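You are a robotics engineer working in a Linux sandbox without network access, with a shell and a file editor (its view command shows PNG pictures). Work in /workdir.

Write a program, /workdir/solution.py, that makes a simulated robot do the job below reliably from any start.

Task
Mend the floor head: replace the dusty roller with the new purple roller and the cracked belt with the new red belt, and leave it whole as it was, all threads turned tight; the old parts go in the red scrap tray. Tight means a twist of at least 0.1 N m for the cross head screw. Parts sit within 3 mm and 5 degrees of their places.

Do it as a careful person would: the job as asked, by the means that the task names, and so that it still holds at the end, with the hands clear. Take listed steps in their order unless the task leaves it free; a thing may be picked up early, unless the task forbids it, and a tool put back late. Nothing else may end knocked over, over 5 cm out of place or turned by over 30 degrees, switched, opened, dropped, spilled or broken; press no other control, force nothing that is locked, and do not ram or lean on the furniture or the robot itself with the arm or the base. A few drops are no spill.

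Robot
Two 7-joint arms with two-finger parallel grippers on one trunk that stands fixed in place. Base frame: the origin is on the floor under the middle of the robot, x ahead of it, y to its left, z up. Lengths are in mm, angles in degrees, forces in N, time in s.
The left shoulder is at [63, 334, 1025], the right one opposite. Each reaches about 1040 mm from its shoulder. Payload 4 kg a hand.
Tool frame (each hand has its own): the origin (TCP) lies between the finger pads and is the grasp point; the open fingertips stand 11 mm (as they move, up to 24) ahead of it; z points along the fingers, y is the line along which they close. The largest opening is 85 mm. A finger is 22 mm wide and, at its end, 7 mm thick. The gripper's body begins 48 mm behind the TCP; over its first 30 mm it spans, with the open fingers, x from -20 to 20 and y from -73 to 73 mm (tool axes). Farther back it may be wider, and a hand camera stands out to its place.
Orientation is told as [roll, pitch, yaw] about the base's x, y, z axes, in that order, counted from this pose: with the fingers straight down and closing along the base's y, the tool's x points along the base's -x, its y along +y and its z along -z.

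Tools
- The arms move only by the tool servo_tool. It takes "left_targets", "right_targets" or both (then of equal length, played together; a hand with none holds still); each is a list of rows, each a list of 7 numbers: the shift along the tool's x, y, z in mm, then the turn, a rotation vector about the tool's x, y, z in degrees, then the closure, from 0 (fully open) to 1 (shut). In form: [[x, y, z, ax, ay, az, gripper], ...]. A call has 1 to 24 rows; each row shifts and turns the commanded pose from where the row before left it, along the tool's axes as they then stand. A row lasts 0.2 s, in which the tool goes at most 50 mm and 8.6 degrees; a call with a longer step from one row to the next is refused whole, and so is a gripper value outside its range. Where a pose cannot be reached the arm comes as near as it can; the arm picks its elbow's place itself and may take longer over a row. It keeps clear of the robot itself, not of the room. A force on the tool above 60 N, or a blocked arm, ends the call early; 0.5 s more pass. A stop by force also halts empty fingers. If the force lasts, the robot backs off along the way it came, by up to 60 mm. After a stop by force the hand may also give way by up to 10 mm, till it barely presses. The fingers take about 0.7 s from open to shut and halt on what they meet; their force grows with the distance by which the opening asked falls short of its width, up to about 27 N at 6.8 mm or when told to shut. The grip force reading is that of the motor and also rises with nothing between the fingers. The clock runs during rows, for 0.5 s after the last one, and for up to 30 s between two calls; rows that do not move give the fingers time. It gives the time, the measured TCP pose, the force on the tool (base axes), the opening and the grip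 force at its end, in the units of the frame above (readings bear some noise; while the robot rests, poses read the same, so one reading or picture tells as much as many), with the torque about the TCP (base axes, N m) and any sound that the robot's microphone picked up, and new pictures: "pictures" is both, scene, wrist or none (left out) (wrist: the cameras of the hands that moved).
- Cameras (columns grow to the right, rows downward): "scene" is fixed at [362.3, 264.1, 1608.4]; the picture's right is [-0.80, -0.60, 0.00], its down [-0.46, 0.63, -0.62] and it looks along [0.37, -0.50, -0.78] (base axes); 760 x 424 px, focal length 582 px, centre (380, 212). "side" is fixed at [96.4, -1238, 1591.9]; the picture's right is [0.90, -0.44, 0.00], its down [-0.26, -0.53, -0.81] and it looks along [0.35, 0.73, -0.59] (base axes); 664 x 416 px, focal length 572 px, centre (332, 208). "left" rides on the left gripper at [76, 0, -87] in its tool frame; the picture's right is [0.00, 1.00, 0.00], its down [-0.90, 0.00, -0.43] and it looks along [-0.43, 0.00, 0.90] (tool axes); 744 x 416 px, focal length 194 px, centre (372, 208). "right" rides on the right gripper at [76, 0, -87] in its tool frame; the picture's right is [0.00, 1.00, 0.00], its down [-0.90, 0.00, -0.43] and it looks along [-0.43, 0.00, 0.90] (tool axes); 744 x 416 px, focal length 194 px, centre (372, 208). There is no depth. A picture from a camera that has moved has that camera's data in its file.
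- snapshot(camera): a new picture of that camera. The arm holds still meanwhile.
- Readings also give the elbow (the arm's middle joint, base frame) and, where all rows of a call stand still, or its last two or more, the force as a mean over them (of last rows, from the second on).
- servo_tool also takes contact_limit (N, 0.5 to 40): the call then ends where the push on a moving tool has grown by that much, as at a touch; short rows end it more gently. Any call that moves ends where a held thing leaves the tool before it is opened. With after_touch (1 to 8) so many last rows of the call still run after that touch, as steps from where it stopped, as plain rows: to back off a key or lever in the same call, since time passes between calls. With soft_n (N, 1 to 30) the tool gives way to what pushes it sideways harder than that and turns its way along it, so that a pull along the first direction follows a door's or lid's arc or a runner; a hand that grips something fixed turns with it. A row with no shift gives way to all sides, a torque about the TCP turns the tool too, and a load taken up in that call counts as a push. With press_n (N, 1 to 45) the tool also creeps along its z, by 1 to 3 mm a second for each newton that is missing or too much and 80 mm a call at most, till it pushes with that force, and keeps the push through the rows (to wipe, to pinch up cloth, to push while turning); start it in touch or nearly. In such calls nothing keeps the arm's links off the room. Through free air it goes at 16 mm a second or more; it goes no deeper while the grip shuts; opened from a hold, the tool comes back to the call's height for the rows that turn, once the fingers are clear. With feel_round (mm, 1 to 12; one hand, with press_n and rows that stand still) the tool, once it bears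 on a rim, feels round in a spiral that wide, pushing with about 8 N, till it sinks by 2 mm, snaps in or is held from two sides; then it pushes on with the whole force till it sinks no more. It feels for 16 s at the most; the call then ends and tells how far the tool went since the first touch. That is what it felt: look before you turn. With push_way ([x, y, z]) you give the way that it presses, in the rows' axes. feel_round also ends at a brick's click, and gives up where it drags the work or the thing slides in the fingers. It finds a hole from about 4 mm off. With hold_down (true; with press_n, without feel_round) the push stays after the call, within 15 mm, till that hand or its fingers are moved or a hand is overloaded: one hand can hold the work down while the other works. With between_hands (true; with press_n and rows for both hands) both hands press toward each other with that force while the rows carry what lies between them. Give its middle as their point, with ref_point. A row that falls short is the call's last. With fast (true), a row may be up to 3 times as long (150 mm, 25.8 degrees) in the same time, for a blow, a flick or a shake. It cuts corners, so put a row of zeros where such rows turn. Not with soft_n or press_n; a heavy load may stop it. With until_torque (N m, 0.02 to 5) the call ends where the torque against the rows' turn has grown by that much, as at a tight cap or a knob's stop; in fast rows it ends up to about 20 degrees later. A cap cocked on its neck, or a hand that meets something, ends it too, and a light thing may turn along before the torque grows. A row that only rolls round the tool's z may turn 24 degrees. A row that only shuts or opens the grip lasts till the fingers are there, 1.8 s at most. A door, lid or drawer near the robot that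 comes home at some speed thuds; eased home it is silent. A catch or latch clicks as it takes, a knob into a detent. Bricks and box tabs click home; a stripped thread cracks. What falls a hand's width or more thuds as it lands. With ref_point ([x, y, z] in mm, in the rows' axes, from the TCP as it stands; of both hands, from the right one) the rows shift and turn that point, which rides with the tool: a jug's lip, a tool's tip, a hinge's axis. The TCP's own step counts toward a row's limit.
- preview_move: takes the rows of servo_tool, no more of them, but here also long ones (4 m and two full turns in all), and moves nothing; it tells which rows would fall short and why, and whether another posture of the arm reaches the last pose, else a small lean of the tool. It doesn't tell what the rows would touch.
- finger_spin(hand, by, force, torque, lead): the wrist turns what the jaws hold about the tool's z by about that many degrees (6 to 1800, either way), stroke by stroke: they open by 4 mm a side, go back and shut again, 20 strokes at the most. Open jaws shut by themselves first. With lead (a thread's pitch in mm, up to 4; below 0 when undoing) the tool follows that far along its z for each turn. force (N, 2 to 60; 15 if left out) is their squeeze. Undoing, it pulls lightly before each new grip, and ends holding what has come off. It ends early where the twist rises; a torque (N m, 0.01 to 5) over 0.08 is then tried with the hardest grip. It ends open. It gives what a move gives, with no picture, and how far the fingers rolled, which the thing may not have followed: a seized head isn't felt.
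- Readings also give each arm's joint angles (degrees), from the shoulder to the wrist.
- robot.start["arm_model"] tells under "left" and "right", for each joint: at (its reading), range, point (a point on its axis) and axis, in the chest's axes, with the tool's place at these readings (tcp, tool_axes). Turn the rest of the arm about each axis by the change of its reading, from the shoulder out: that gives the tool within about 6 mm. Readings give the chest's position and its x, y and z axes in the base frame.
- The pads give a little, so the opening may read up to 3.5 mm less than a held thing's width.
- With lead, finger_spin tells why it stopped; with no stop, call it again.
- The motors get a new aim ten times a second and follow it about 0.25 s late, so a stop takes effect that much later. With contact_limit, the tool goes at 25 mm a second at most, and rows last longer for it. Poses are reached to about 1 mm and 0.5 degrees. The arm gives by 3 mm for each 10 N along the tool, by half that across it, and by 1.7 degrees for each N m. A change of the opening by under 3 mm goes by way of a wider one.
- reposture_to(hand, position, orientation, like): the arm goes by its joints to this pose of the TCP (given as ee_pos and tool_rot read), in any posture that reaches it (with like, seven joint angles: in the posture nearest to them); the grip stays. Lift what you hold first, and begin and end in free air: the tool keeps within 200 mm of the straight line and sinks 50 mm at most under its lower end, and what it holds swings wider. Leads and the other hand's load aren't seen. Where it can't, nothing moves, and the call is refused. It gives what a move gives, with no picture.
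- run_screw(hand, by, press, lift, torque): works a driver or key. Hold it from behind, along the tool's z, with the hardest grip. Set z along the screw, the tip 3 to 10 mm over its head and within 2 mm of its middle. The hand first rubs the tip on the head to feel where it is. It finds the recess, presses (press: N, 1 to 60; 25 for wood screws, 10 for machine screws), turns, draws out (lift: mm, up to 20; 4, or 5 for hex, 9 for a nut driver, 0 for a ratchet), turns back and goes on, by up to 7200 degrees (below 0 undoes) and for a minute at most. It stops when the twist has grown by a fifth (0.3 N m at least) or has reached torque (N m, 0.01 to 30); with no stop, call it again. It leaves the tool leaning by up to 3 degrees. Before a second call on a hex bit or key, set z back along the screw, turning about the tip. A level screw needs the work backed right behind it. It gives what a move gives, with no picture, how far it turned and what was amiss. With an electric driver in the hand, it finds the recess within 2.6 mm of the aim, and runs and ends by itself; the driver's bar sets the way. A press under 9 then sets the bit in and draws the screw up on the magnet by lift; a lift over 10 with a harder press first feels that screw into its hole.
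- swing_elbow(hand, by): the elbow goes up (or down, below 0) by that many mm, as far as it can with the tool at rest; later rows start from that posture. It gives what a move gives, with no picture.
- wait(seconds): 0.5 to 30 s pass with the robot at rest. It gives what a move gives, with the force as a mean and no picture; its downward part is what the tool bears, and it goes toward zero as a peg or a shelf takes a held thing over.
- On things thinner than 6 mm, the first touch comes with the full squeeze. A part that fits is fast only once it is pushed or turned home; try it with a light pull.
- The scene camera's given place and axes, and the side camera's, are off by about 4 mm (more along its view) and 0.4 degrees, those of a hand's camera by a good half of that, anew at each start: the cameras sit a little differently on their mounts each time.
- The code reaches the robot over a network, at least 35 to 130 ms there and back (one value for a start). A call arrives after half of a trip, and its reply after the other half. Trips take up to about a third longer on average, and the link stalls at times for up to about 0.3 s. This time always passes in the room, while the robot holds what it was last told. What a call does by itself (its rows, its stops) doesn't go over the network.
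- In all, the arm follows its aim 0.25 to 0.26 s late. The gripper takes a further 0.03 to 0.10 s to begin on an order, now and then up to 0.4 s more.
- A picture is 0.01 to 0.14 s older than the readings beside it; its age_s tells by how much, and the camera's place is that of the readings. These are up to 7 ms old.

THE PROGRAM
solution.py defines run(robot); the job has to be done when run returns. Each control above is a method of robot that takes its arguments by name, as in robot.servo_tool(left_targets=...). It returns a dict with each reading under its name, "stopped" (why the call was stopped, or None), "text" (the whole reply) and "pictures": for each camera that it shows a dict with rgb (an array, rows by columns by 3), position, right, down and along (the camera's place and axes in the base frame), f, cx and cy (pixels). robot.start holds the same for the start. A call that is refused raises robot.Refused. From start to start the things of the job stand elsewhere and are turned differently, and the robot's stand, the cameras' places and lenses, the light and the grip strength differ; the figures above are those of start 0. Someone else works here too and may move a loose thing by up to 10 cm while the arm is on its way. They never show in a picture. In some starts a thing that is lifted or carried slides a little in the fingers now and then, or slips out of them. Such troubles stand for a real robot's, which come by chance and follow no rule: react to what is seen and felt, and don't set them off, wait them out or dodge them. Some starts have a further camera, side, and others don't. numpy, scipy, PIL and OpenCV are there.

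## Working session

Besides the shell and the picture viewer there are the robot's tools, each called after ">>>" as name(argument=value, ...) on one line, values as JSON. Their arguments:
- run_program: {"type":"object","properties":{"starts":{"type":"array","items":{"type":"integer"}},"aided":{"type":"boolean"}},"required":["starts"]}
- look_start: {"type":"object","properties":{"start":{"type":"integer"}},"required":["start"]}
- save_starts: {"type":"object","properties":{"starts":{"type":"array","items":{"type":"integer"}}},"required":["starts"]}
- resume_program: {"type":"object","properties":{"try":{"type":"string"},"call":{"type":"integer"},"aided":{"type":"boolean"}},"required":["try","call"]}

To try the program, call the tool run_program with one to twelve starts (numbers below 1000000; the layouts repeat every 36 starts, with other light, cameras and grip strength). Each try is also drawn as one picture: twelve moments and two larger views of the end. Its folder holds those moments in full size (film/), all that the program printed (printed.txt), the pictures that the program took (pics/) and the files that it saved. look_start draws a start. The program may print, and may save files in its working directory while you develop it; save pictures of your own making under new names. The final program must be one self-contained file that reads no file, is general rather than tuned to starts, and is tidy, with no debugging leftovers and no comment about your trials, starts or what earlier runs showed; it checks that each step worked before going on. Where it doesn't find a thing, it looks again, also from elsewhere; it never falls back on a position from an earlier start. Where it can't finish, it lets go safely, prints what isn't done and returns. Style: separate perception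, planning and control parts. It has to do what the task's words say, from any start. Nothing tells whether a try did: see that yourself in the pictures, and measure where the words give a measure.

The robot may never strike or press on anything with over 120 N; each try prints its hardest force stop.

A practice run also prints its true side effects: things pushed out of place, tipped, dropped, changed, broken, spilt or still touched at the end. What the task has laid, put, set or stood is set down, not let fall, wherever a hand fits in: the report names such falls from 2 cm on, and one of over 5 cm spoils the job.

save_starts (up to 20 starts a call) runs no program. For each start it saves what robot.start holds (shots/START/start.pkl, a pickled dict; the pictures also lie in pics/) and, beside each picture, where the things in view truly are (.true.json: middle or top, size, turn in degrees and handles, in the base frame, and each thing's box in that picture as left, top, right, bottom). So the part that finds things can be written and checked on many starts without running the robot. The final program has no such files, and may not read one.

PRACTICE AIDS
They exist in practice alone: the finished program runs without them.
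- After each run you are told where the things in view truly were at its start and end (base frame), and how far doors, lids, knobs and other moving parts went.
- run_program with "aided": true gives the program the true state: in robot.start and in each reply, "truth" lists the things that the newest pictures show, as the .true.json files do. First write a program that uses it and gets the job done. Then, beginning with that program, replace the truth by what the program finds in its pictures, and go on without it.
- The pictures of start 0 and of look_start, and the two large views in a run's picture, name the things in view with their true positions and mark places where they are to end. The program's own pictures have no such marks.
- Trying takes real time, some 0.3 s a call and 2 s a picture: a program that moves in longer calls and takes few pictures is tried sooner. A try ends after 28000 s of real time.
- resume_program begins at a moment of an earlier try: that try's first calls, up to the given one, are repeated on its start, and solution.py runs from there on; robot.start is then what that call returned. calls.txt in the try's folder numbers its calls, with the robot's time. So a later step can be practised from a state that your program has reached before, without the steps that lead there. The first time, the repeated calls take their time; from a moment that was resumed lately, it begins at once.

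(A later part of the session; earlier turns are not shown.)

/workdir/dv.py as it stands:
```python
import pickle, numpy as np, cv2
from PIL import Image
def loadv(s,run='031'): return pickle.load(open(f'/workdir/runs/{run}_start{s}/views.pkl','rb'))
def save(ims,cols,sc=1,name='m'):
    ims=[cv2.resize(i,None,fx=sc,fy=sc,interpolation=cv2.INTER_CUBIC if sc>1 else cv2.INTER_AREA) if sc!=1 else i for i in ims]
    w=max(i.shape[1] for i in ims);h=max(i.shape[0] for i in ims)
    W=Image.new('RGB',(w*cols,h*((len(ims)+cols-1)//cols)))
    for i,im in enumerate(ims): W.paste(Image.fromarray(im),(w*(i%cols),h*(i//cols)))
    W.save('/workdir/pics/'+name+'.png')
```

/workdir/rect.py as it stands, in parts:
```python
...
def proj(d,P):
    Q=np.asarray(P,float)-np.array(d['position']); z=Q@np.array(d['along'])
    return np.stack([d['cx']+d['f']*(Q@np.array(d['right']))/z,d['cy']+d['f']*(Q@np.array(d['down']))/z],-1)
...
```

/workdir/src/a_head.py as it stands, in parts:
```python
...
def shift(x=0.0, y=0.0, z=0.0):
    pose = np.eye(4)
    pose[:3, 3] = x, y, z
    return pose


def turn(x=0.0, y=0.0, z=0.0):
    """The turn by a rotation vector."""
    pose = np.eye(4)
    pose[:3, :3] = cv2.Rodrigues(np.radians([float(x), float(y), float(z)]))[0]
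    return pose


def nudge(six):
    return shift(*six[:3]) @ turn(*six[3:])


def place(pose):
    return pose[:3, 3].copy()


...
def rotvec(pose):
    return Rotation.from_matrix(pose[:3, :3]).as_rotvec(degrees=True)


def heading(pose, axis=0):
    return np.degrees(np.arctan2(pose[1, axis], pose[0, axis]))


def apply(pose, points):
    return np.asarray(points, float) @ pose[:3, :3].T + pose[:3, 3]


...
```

View /workdir/pics/m.png

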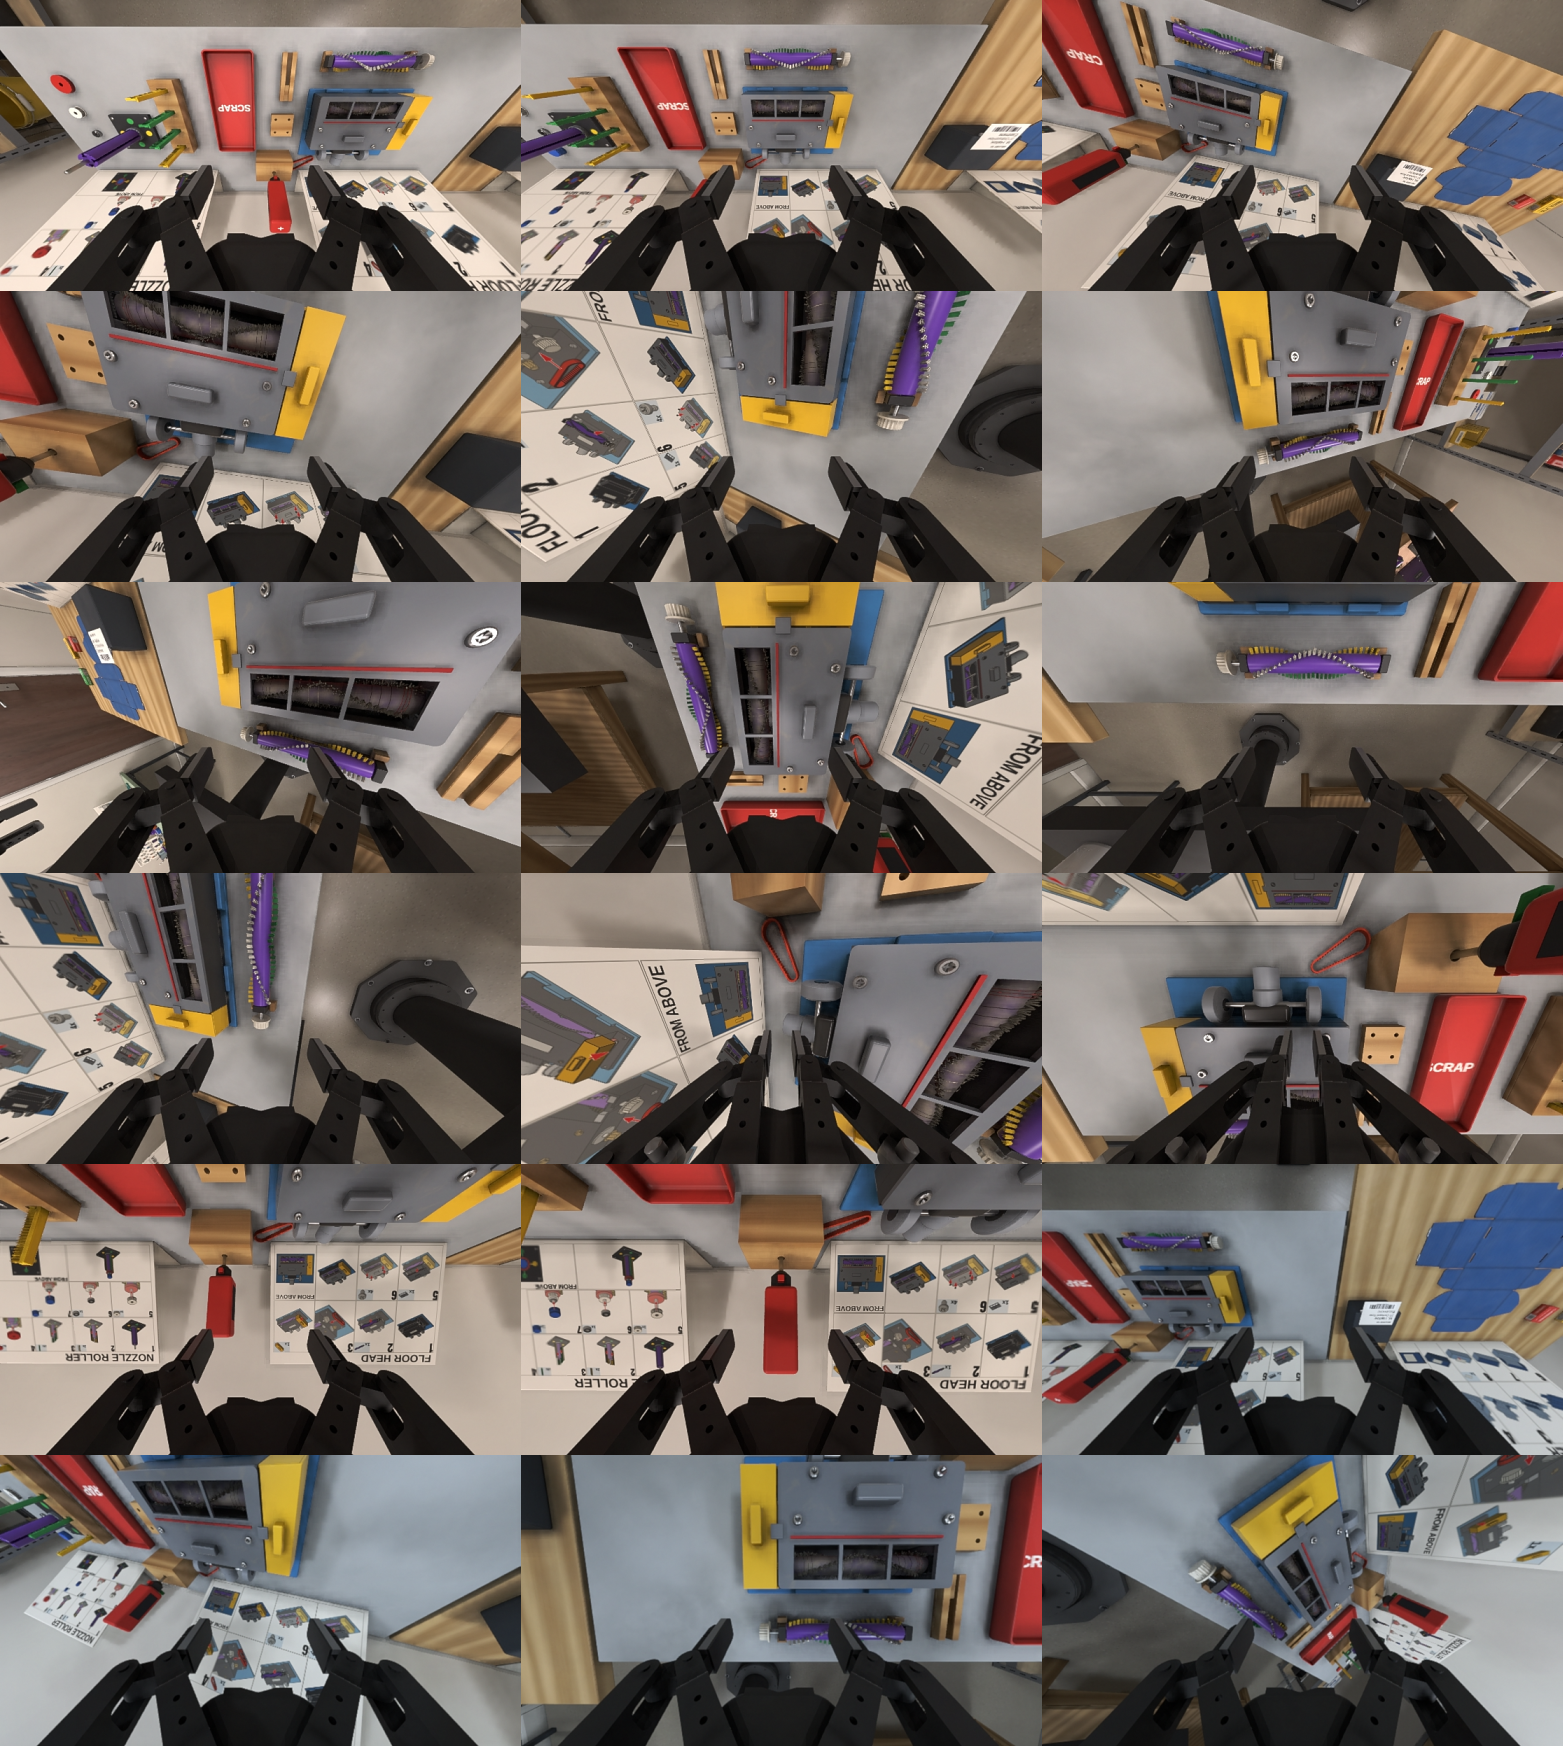

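```bash
cd /workdir/src; cat > b_shapes.py <<'E'
# ======================================================================================
# Shapes of the things, each in its own frame
# ======================================================================================

Box = namedtuple("Box", "pose half")
Patch = namedtuple("Patch", "colour parts")


def box(x, y, z, frame=np.eye(4)):
    low, high = np.sort([x, y, z]).T
    return Box(frame @ shift(*(low + high) / 2), (high - low) / 2)


def moved(boxes, pose):
    return [Box(pose @ solid.pose, solid.half) for solid in boxes]


def corners(solid):
    return apply(solid.pose, np.array(list(itertools.product((-1, 1), repeat=3))) * solid.half)


def rounded(half_x, half_y, radius, z):
    """The corners of an upright prism with rounded edges."""
    angles = np.radians(np.arange(7.5, 360, 15))
    ring = np.c_[np.cos(angles), np.sin(angles)]
    ring = np.sign(ring) * [half_x - radius, half_y - radius] + radius * ring
    return np.array([[*point, height] for height in z for point in ring])


FULL_OPENING = 85.0
FINGERTIP = 24.0
CAMERA_ON_HAND = np.array([76.0, 0.0, -87.0])


def hand_boxes(opening):
    """The hand in its tool frame; the fingers come first."""
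    half, back = opening / 2, 13 * (opening / FULL_OPENING) ** 3
    knuckle = np.array([half + 20, -16 - back])
    link = np.array([62, -65]) - knuckle
    boxes = []
    for side in (turn(), turn(z=180)):
        boxes += [box((-11, 11), (half, half + 7), (18 - back, FINGERTIP - back), side),
                  box((-11, 11), (half, half + 13), (-12 - back, 18 - back), side),
                  box((-19, 19), (half, half + 23), (-50, -12 - back), side),
                  box((-15, 15), (0, norm(link)), (-22, 4),
                      side @ shift(0, *knuckle) @ turn(x=np.degrees(np.arctan2(link[1], link[0]))))]
    return boxes + [box((-37, 37), (-45, 45), (-90, -48)), box((-45, 45), (-45, 45), (-330, -90)),
                    box((-62, -40), (-18, 18), (-120, -85)), box((45, 100), (-25, 25), (-125, -85)),
                    box((35, 80), (-45, 45), (-175, -125))]


E
cat > c_perception.py <<'E'
# ======================================================================================
# Perception
# ======================================================================================

Fit = namedtuple("Fit", "pose share count")

# For each colour: a mix of the channels that falls across the thing's outline, and a test for its pixels.
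COLOURS = {
    "red": ((1, -2, 1), lambda r, g, b: (r - np.maximum(g, b) > 0.25 * r + 4) & (r - 2 * g + b > 0.2 * r)),
    "yellow": ((0, 1, -1), lambda r, g, b: (g - b > 0.45 * g + 4) & (g > 0.66 * r) & (g < 1.05 * r)),
    "purple": ((1, -2, 1), lambda r, g, b: (b - g > 0.3 * b + 4) & (r - g > 0.08 * b) & (b > r)),
    "green": ((-1, 2, -1), lambda r, g, b: (g - r > 0.3 * g + 3) & (g - b > 0.15 * g)),
}


class View:
    """A hand camera's picture with the camera's pose and the boxes that may stand in its way."""

    def __init__(self, picture, hand, blockers):
        rgb = picture["rgb"].astype(np.float32)
        self.told = np.eye(4)
        self.told[:3] = np.column_stack([picture[key] for key in ("right", "down", "along", "position")])
        self.focal, self.centre = picture["f"], np.array([picture["cx"], picture["cy"]]) - 0.5
        self.size = np.array(rgb.shape[1::-1])
        self.hand, self.blockers = hand, blockers
        bright = rgb.max(2)
        greys = rgb[(np.ptp(rgb, axis=2) < 0.25 * bright) & (bright > 60) & (bright < 250)]
        cast = np.median(greys / greys.mean(1, keepdims=True), axis=0) if len(greys) else np.ones(3, np.float32)
        self.rgb = cv2.GaussianBlur(rgb / cast, (0, 0), 0.6)
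        self.layers = {}

    @property
    def camera(self):
        return self.told @ self.hand.mount_fix

    def layer(self, colour):
        """The colour's contrast picture and its mask."""
        if colour not in self.layers:
            mix, test = COLOURS[colour]
            self.layers[colour] = self.rgb @ np.float32(mix), test(*cv2.split(self.rgb)).astype(np.float32)
        return self.layers[colour]

    def project(self, points):
        local = apply(inv(self.camera), points)
        return self.centre + self.focal * local[..., :2] / np.maximum(local[..., 2:], 5.0)

    def ray(self, pixel):
        return self.camera[:3, :3] @ np.append((pixel - self.centre) / self.focal, 1.0)

    def on_level(self, pixel, height):
        ray = self.ray(pixel)
        return place(self.camera) + ray * (height - self.camera[2, 3]) / min(ray[2], -1e-3)

    def shows(self, points, blockers=()):
        """Which of the points lie in the picture with nothing known in front of them."""
        pixels = self.project(points)
        shown = np.all((pixels > 3) & (pixels < self.size - 4), axis=1)
        for solid in [*self.blockers, *blockers]:
            into = inv(solid.pose)
            eye = apply(into, place(self.camera))
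            rays = apply(into, points) - eye + 1e-9
            first, second = (-solid.half - eye) / rays, (solid.half - eye) / rays
            enter, leave = np.minimum(first, second).max(1), np.maximum(first, second).min(1)
            shown &= ~((enter < leave) & (enter < 1) & (enter > 0))
        return shown


def sample(picture, pixels):
    pixels = np.float32(pixels)
    return cv2.remap(picture, pixels[..., 0], pixels[..., 1], cv2.INTER_LINEAR, borderMode=cv2.BORDER_REPLICATE)


def draw(view, parts, pose, zoom=1):
    """The silhouette of convex parts, and the corners round each part's own outline."""
    canvas = np.zeros(view.size[::-1] * zoom, np.uint8)
    pixels = np.float32(view.project(apply(pose, np.concatenate(parts))))
    rims = []
    for part, spots in zip(parts, np.split(pixels, np.cumsum([len(part) for part in parts]))):
        rim = cv2.convexHull(spots, returnPoints=False)[:, 0]
        cv2.fillConvexPoly(canvas, np.int32(np.round(spots[rim] * zoom * 16)), 1, shift=4)
        rims.append(part[rim])
    return canvas, rims


def outline(view, parts, pose, blockers):
    """Points of a thing that lie on its visible silhouette, and their outward directions in the picture."""
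    canvas, rims = draw(view, parts, pose, zoom=2)
    starts, ends = np.concatenate(rims), np.concatenate([np.roll(rim, -1, axis=0) for rim in rims])
    runs = view.project(apply(pose, ends)) - view.project(apply(pose, starts))
    lengths = np.clip(norm(runs, axis=1), 1e-6, 400)
    marks = np.interp(np.arange(1, lengths.sum(), 2.0), np.append(0, np.cumsum(lengths)), np.arange(len(runs) + 1))
    edge = np.minimum(marks.astype(int), len(runs) - 1)
    points = starts[edge] + (marks - edge)[:, None] * (ends - starts)[edge]
    normals = (runs[:, ::-1] * [1, -1] / np.maximum(norm(runs, axis=1), 1e-6)[:, None])[edge]
    shown = view.shows(apply(pose, points), blockers)
    points, normals = points[shown], normals[shown]
    beside = view.project(apply(pose, points))[:, None] + normals[:, None] * [[1.0], [2.5]]
    beside = np.int32(np.round(2 * beside))
    free = ~canvas[beside[..., 1], beside[..., 0]].any(1)
    return points[free], normals[free]


def edge_offsets(view, colour, pixels, normals, reach):
    """How far along each normal the colour ends; nan where it does not."""
    contrast, mask = view.layer(colour)
    along = np.arange(-reach - 2.5, reach + 2.6, 0.5)
    lines = pixels[:, None] + along[:, None] * normals[:, None]
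    profile, inside = sample(contrast, lines), sample(mask, lines)
    fall = profile[:, 3:-5] - profile[:, 5:-3]
    before, here, after = fall[:, :-2], fall[:, 1:-1], fall[:, 2:]
    usable = (here >= before) & (here >= after) & (here > 4) & (inside[:, 3:-7] > 0.3) & (inside[:, 10:] < 0.5)
    best = np.argmax(usable * np.sqrt(np.abs(here)) * np.exp(-(along[5:-5] / reach) ** 2), axis=1)
    pick = np.arange(len(best)), best
    peak = 0.25 * (before[pick] - after[pick]) / np.minimum(before[pick] - 2 * here[pick] + after[pick], -1e-6)
    return np.where(usable[pick], along[5:-5][best] + peak, np.nan)


def outline_errors(view, shape, pose, blockers, reach):
    """The outline's errors in pixels, and their slopes by the thing's pose and by the camera's mount."""
    errors, slopes = [np.zeros(0)], [np.zeros((0, 12))]
    to_camera = inv(view.camera) @ pose
    for patch in shape:
        points, normals = outline(view, patch.parts, pose, blockers)
        if len(points):
            errors.append(edge_offsets(view, patch.colour, view.project(apply(pose, points)), normals, reach))
            local = apply(to_camera, points)
            grade = np.c_[normals, -(normals * local[:, :2]).sum(1) / local[:, 2]] * view.focal / local[:, 2:]
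            own = grade @ to_camera[:3, :3]
            slopes.append(np.c_[own, np.radians(np.cross(points, own)), -grade, np.radians(np.cross(grade, local))])
    return np.concatenate(errors), np.concatenate(slopes)


def fit(views, shape, pose, spread, blockers=(), own=(), reach=10, calibrate=False):
    """Lay a shape's outline on the colour edges in the views.

    spread tells how far each of the six freedoms may leave the first guess. blockers stand in
    the room and own ones ride with the thing. calibrate corrects the camera's mount as well.
    """
    hand, guess = views[0].hand, pose
    stiffness = 1 / np.maximum([*spread, *np.multiply(calibrate, [2.5, 2.5, 2.5, 0.25, 0.25, 0.25])], 1e-4) ** 2
    for span in (reach, reach, reach, 0.6 * reach, 0.6 * reach, 3, 3, 2, 2, 2):
        span = max(2, round(span))
        found = [outline_errors(view, shape, pose, [*blockers, *moved(own, pose)], span) for view in views]
        errors, slopes = map(np.concatenate, zip(*found))
        seen = ~np.isnan(errors)
        weighted = slopes[seen].T / (1 + (errors[seen] / (0.4 * span)) ** 2) ** 2
        gone = inv(guess) @ pose
        drift = np.concatenate([place(gone), rotvec(gone), place(hand.mount_fix), rotvec(hand.mount_fix)])
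        drift[6:] *= calibrate
        step = np.linalg.solve(weighted @ slopes[seen] + np.diag(stiffness), weighted @ errors[seen] - stiffness * drift)
        pose = pose @ nudge(step[:6])
        if calibrate:
            hand.mount_fix = hand.mount_fix @ nudge(step[6:])
    count = int((np.abs(errors[seen]) < 1.2).sum())
    return Fit(pose, count / max(len(errors), 1), count)


E
cd ..; cat >> dv.py <<'E'
import glob
def src(*letters):
    return ''.join(open(glob.glob('/workdir/src/%s_*.py'%l)[0]).read() for l in letters)
class FH:
    def __init__(s): s.mount_fix=np.eye(4)
def mkviews(G,s,run='031'):
    V=loadv(s,run); H={'left':FH(),'right':FH()}; out={}
    for k,v in V.items():
        bl=[G['Box'](b.pose,b.half+2) for side,(T,w) in v['hands'].items() for b in G['moved'](G['hand_boxes'](w)[:(10 if side==v['side'] else None)],T)]
        out[k]=G['View'](v['pic'],H[v['side']],bl); out[k].raw=v['pic']['rgb']; out[k].truth=v['truth']; out[k].tool=v['hands'][v['side']][0]
    return out
def tru(V,n):
    for v in V.values():
        for t in v.truth:
            if t['name']==n: return t
def overlay(G,v,shape,pose,blockers=(),sc=3,pad=25,crop=True):
    im=cv2.resize(v.raw,None,fx=sc,fy=sc,interpolation=cv2.INTER_CUBIC); allp=[]
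    for p in shape:
        P,N=G['outline'](v,p.parts,pose,blockers)
        if not len(P): continue
        uv=v.project(G['apply'](pose,P)); e=G['edge_offsets'](v,p.colour,uv,N,3); allp.append(uv)
        for q,ee in zip(uv,e): cv2.circle(im,tuple(np.int32(np.round(((q+.5)*sc-.5)))),1 if sc>=3 else 0,(0,255,0) if abs(ee)<.6 else (0,255,255) if abs(ee)<1.2 else (255,255,255) if ee==ee else (0,0,255),-1)
    if not crop or not allp: return im if not crop else im[:10,:10]
    a=np.concatenate(allp); lo=np.maximum(a.min(0)-pad,0).astype(int)*sc; hi=(a.max(0)+pad).astype(int)*sc
    return im[lo[1]:hi[1],lo[0]:hi[0]]
np.set_printoptions(precision=2,suppress=True,linewidth=170)
E
cat > t1.py <<'E'
from dv import *
exec(src(*'abc')); G=globals()
import time
def model(d):
    return [Patch('red',[corners(box((d[0]-d[1],d[0]+d[1]),(d[2],d[3]),(4,d[4])))]),Patch('yellow',[corners(box((-d[5],d[5]),(101.5,d[6]),(-40,d[7]))),corners(box((-18,18),(118.5,130.5),(0,15)))])]
own=[box((-69,69),(-101,103),(-50,2)),box((-7,7),(90,112),(0,7)),box((22,39),(-26,20),(0,17))]
d=np.array([-10,1.5,-85,86,5,68,143,3.])
if __name__=='__main__':
  for s in (26,9,2,13,27,20):
    V=mkviews(G,s); t=tru(V,'grey sole plate')['centre']
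    for pre in ('','l_'):
        vs=[v for k,v in V.items() if k[:-1] in (pre+'s',pre+'c')]
        t0=time.time(); F=fit(vs,model(d),shift(t[0],t[1]-5,780),[20,20,20,0,0,5],own=own,calibrate=True)
        print(s,pre,place(F.pose)-[685,t[1]-5,780],round(heading(F.pose),2),'%.2f'%F.share,F.count,place(vs[0].hand.mount_fix),rotvec(vs[0].hand.mount_fix),'%.1fs'%(time.time()-t0))
        if s==9 and not pre: save([overlay(G,v,model(d),F.pose,moved(own,F.pose),sc=2) for v in vs[2:]],3)
E
python3 t1.py
```

```text
26  [-1.39 -0.19  0.01] -0.0 0.80 1846 [ 0.35 -0.28 -2.22] [0.09 0.04 0.05] 0.4s
26 l_ [-0.78  0.56 -0.4 ] -0.55 0.66 1231 [-1.82  0.51 -0.75] [-0.04  0.32  0.6 ] 0.3s
9  [-1.21  1.13  0.55] -0.16 0.88 2017 [-0.17  2.91 -2.39] [ 0.35  0.06 -0.16] 0.3s
9 l_ [-0.55  1.11  0.16] -0.23 0.73 1346 [-1.97  4.09 -1.19] [-0.4   0.31  0.49] 0.2s
2  [0.13 1.15 0.44] -0.18 0.80 1860 [-1.14  3.07  0.17] [ 0.1  -0.14 -0.12] 0.3s
2 l_ [-0.56  0.92 -0.24] -0.42 0.69 1304 [-2.54 -1.27  0.89] [-0.47  0.18  0.46] 0.2s
13  [ 0.4   0.47 -0.21] -0.23 0.85 2003 [1.49 1.46 0.85] [0.13 0.04 0.12] 0.3s
13 l_ [ 0.53  1.08 -0.78] -0.04 0.73 1096 [-2.74  1.35  1.24] [0.04 0.43 0.24] 0.2s
27  [ 0.24 -0.62  1.11] -0.09 0.81 1855 [ 0.34 -0.16 -3.56] [0.15 0.15 0.18] 0.3s
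27 l_ [ 0.11  0.33 -0.05] -0.3 0.72 1334 [ 0.11  0.59 -2.53] [-0.05  0.27  0.33] 0.2s
20  [-1.1   1.18  0.29] -0.2 0.89 2033 [ 2.72  1.85 -2.16] [-0.21 -0.27 -0.19] 0.3s
20 l_ [ 0.02  0.64 -0.75] -0.16 0.74 1400 [-0.56  0.05  4.62] [-0.04  0.17  0.25] 0.2s
```

View /workdir/pics/m.png

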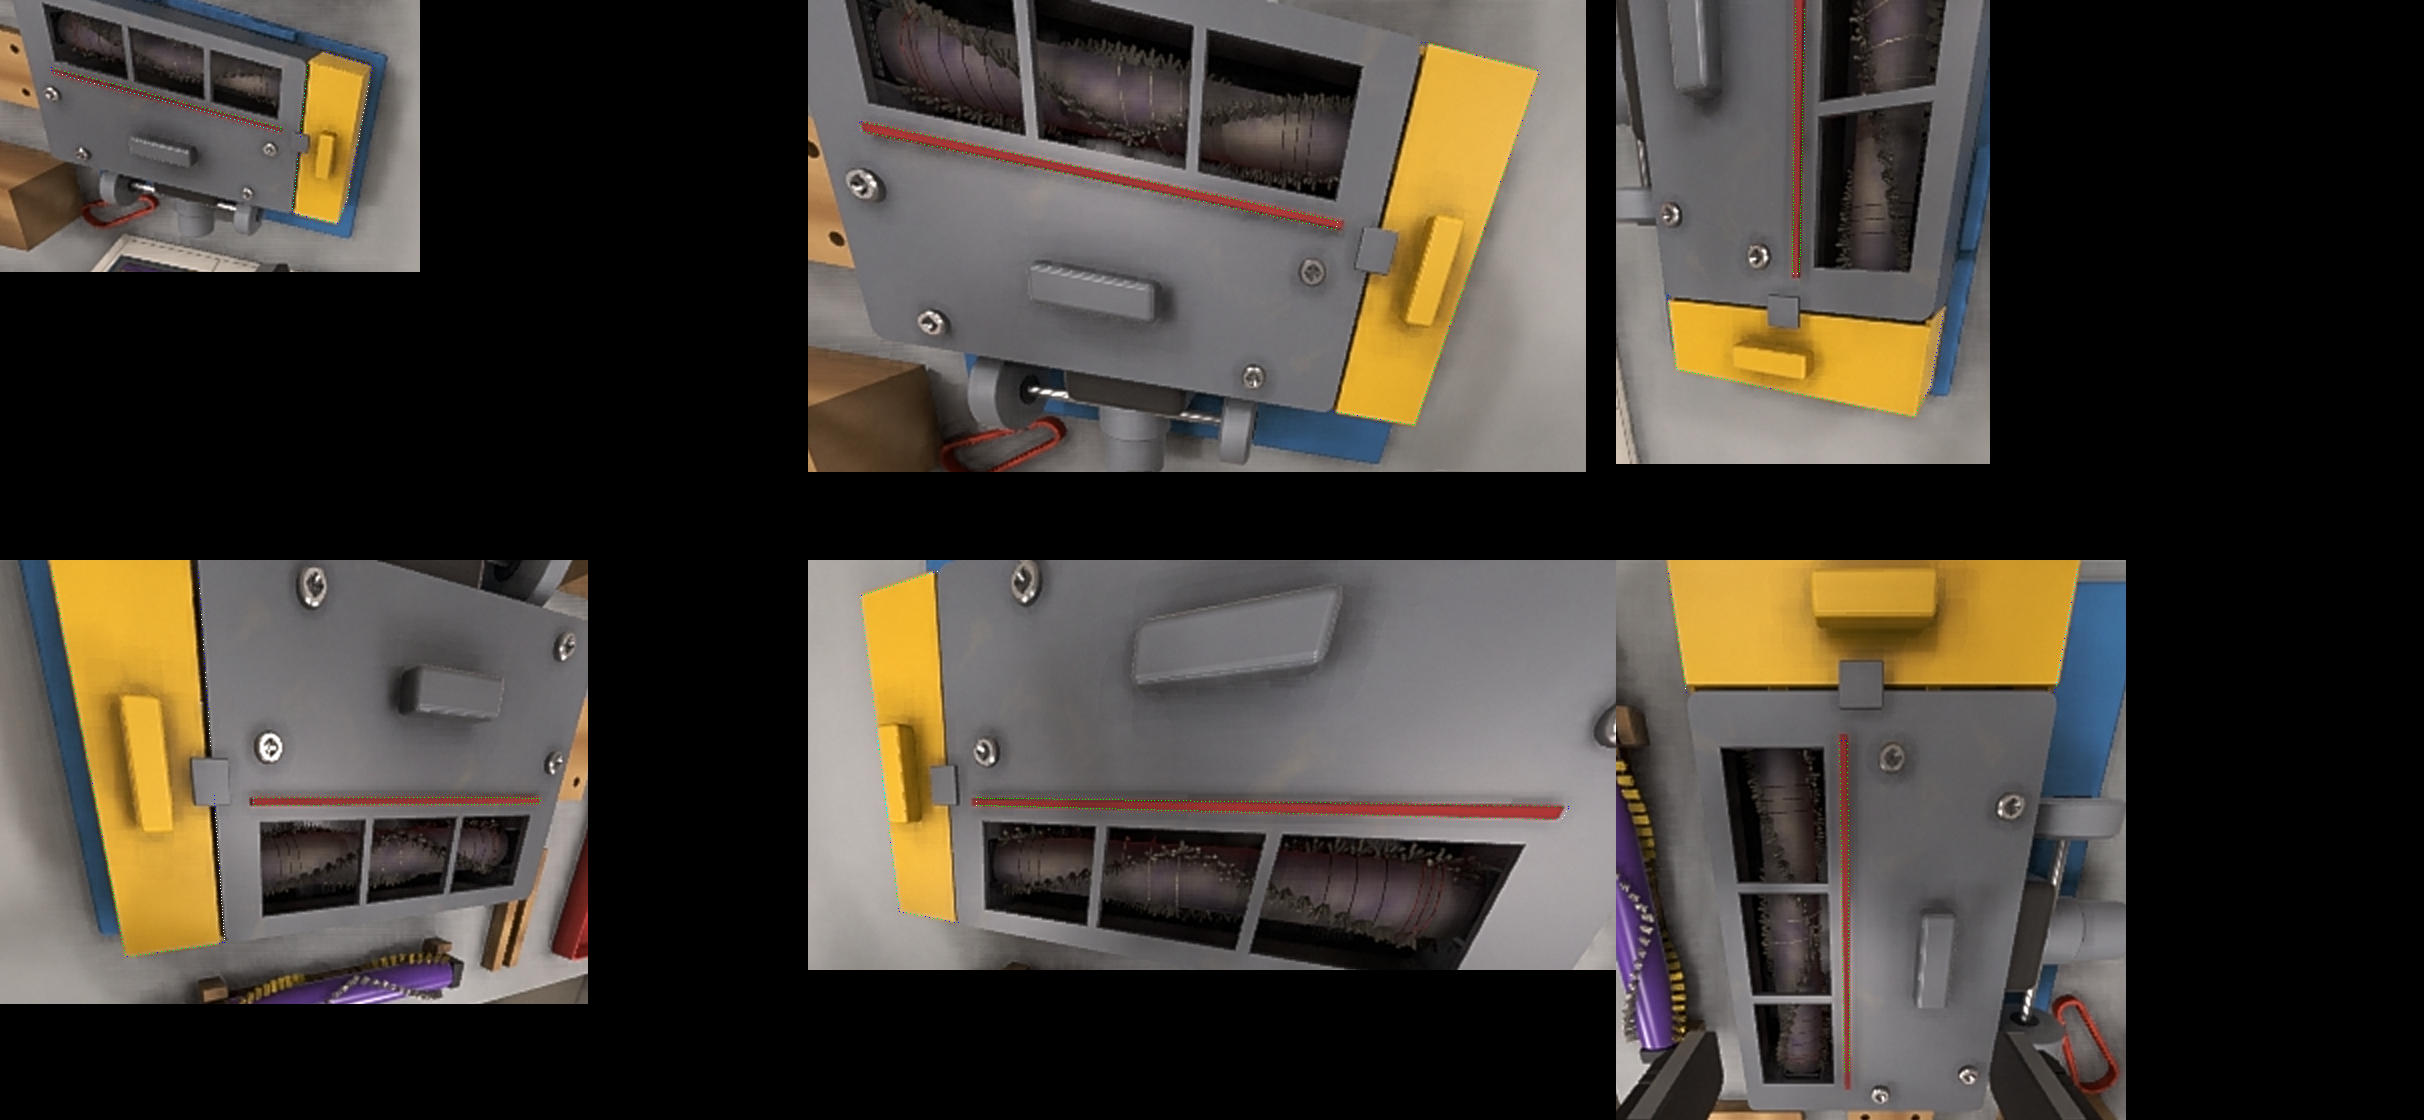

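```bash
cd /workdir; cat > t2.py <<'E'
from dv import *
exec(src(*'abc')); G=globals()
B=np.array([[[-11.5,-8.5],[-85,86],[4,5]],[[-68,68],[101.5,143],[-40,3]],[[-18,18],[118.5,130.5],[0,15]]],float)
def model(B): return [Patch('red',[corners(box(*B[0]))]),Patch('yellow',[corners(box(*B[1])),corners(box(*B[2]))])]
own=[box((-69,69),(-101,104),(-50,1)),box((-9,9),(90,113),(0,8)),box((22,39),(-26,20),(0,17)),box((-69,69),(95,104),(0,5))]
sets=[]
for s in (26,9,2,13,27,20):
    V=mkviews(G,s); t=tru(V,'grey sole plate')['centre']
    for pre in ('','l_'): sets.append([s,pre,[v for k,v in V.items() if k[:-1] in (pre+'s',pre+'c')],shift(t[0],t[1]-5,780),shift(t[0],t[1]-5,780)])
B0=B.copy()
for it in range(8):
    H=np.diag(np.ones(18)/1.5**2); g=-(B-B0).ravel()/1.5**2
    for S in sets:
        F=fit(S[2],model(B),S[3],[20,20,20,0,0,5],own=own,calibrate=True,reach=10 if it==0 else 3); S[3]=F.pose
        E=[];J=[]
        for v in S[2]:
            for pi,p in enumerate(model(B)):
                bl=moved(own,F.pose); P,N=outline(v,p.parts,F.pose,bl); e,sl=outline_errors(v,[p],F.pose,bl,2); X=np.zeros((len(P),3,3,2))
                for b in ([0],[1,2])[pi]:
                    ins=np.all((P>B[b,:,0]-1e-6)&(P<B[b,:,1]+1e-6),1)
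                    for a in range(3):
                        for k in range(2): X[:,b,a,k]=ins*(abs(P[:,a]-B[b,a,k])<1e-6)*sl[:,a]
                E.append(e); J.append(np.c_[sl[:,[0,1,2,5,6,7,8,9,10,11]],X.reshape(-1,18)])
        E=np.concatenate(E);J=np.concatenate(J); ok=E==E; E=E[ok];J=J[ok]; w=1/(1+(E/.8)**2)**2
        A=(J.T*w)@J; b=(J.T*w)@E
        pr=np.array([.4,.4,.4,5,2.5,2.5,2.5,.25,.25,.25]); m=S[2][0].hand.mount_fix; dr=np.r_[place(F.pose)-place(S[4]),0,place(m),rotvec(m)]
        A[:10,:10]+=np.diag(1/pr**2); b[:10]-=dr/pr**2
        K=A[10:,:10]@inv(A[:10,:10]); H+=A[10:,10:]-K@A[:10,10:]; g+=b[10:]-K@b[:10]
        if it==7: print(S[0],S[1],dr[:3],round(heading(F.pose),2),'%.2f'%F.share,F.count,dr[4:],'rms %.2f'%np.sqrt((w*E**2).sum()/w.sum()))
    B+=np.linalg.solve(H,g).reshape(3,3,2)
print(B.reshape(3,6))
for S in sets[:4]:
    print(S[:2]); 
    for v in S[2]:
        F=fit([v],model(B),S[3],[5,5,5,0,0,5],own=own,reach=3); print('  ',place(F.pose)-place(S[3]),round(heading(F.pose),2),'%.2f'%F.share,end='')
    print()
E
python3 t2.py
```

```text
26  [-0.6  -0.46 -1.  ] 0.1 0.88 1894 [-0.1  -1.88  0.28 -0.05  0.11  0.08] rms 0.23
26 l_ [-0.63 -0.69  0.81] -0.08 0.71 1161 [ 2.41  0.36  0.04 -0.09 -0.24 -0.1 ] rms 0.22
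9  [-0.44  1.25 -0.3 ] 0.01 0.95 2053 [-0.51  1.59 -0.4   0.23  0.12 -0.16] rms 0.22
9 l_ [-1.15 -0.51  1.79] -0.1 0.79 1271 [ 2.37  4.46 -0.07 -0.3  -0.32  0.05] rms 0.23
2  [ 1.16  0.98 -0.42] 0.12 0.85 1848 [-1.65  1.48  2.55 -0.03  0.03 -0.26] rms 0.26
2 l_ [-0.97 -0.47  1.18] -0.21 0.75 1225 [ 1.67 -0.79  1.86 -0.36 -0.45 -0.03] rms 0.22
13  [ 1.25  0.58 -0.87] -0.01 0.93 2055 [ 1.06  0.15  2.65 -0.    0.14  0.08] rms 0.21
13 l_ [-0.34 -0.12  0.95] -0.11 0.76 967 [-0.12  1.13  1.29 -0.12  0.06  0.13] rms 0.26
27  [ 1.2  -0.68 -0.18] 0.16 0.94 2023 [ 0.24 -1.45 -1.36  0.06  0.19  0.04] rms 0.28
27 l_ [ 0.25 -0.45  0.57] 0.02 0.76 1226 [ 3.15  0.51 -1.31 -0.02 -0.15 -0.14] rms 0.25
20  [-0.3   1.26 -0.49] -0.0 0.96 2073 [ 2.31  0.58 -0.26 -0.33 -0.18 -0.21] rms 0.23
20 l_ [-0.77 -0.65  0.6 ] -0.23 0.81 1332 [ 3.65 -0.08  5.18 -0.13 -0.62 -0.01] rms 0.27
[[-12.12  -9.29 -81.62  87.38   5.41   7.16]
 [-67.8   67.28 101.5  142.23 -14.23   2.83]
 [-18.    18.14 118.5  130.36   0.    13.96]]
[26, '']
   [ 0.42  0.89 -0.79] 0.28 0.73   [ 0.22  0.33 -0.78] 0.06 0.51   [-1.22 -0.18  1.92] 0.26 0.77   [0.01 0.13 0.11] 0.1 0.94   [ 0.51  0.01 -0.78] 0.12 0.93   [-0.25  0.02  0.18] 0.06 0.98   [ 0.02  0.   -0.12] 0.08 0.96   [-0.04  0.14  0.16] 0.1 0.94
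[26, 'l_']
   [-0.24 -0.84  0.3 ] -0.42 0.03   [-0.08 -0.02  0.1 ] -0.07 0.84   [0.09 0.43 0.09] 0.04 0.58   [ 0.12  0.03 -0.39] -0.09 0.97   [ 0.01  0.18 -0.02] -0.1 0.97   [ 1.03  0.27 -1.92] -0.62 0.49
[9, '']
   [-0.35 -0.25  0.21] -0.08 0.93   [ 0.23  0.25 -0.84] -0.15 0.98   [-0.68  0.05  1.12] 0.14 0.85   [-0.02 -0.03  0.08] 0.01 0.95   [ 0.84  0.77 -1.66] -0.11 0.97   [-0.02  0.03  0.15] -0.04 0.99   [-0.02 -0.05 -0.03] 0.04 0.98   [0.06 0.13 0.29] 0.02 0.96
[9, 'l_']
   [-0.68  1.17  2.95] 0.5 0.52   [ 0.15 -0.06 -0.34] -0.08 0.84   [-0.01  1.34 -0.11] -0.09 0.59   [ 0.14  0.05 -0.4 ] -0.09 0.98   [0.   0.12 0.17] -0.12 0.98   [ 1.09 -2.62 -1.84] -0.55 0.73
```

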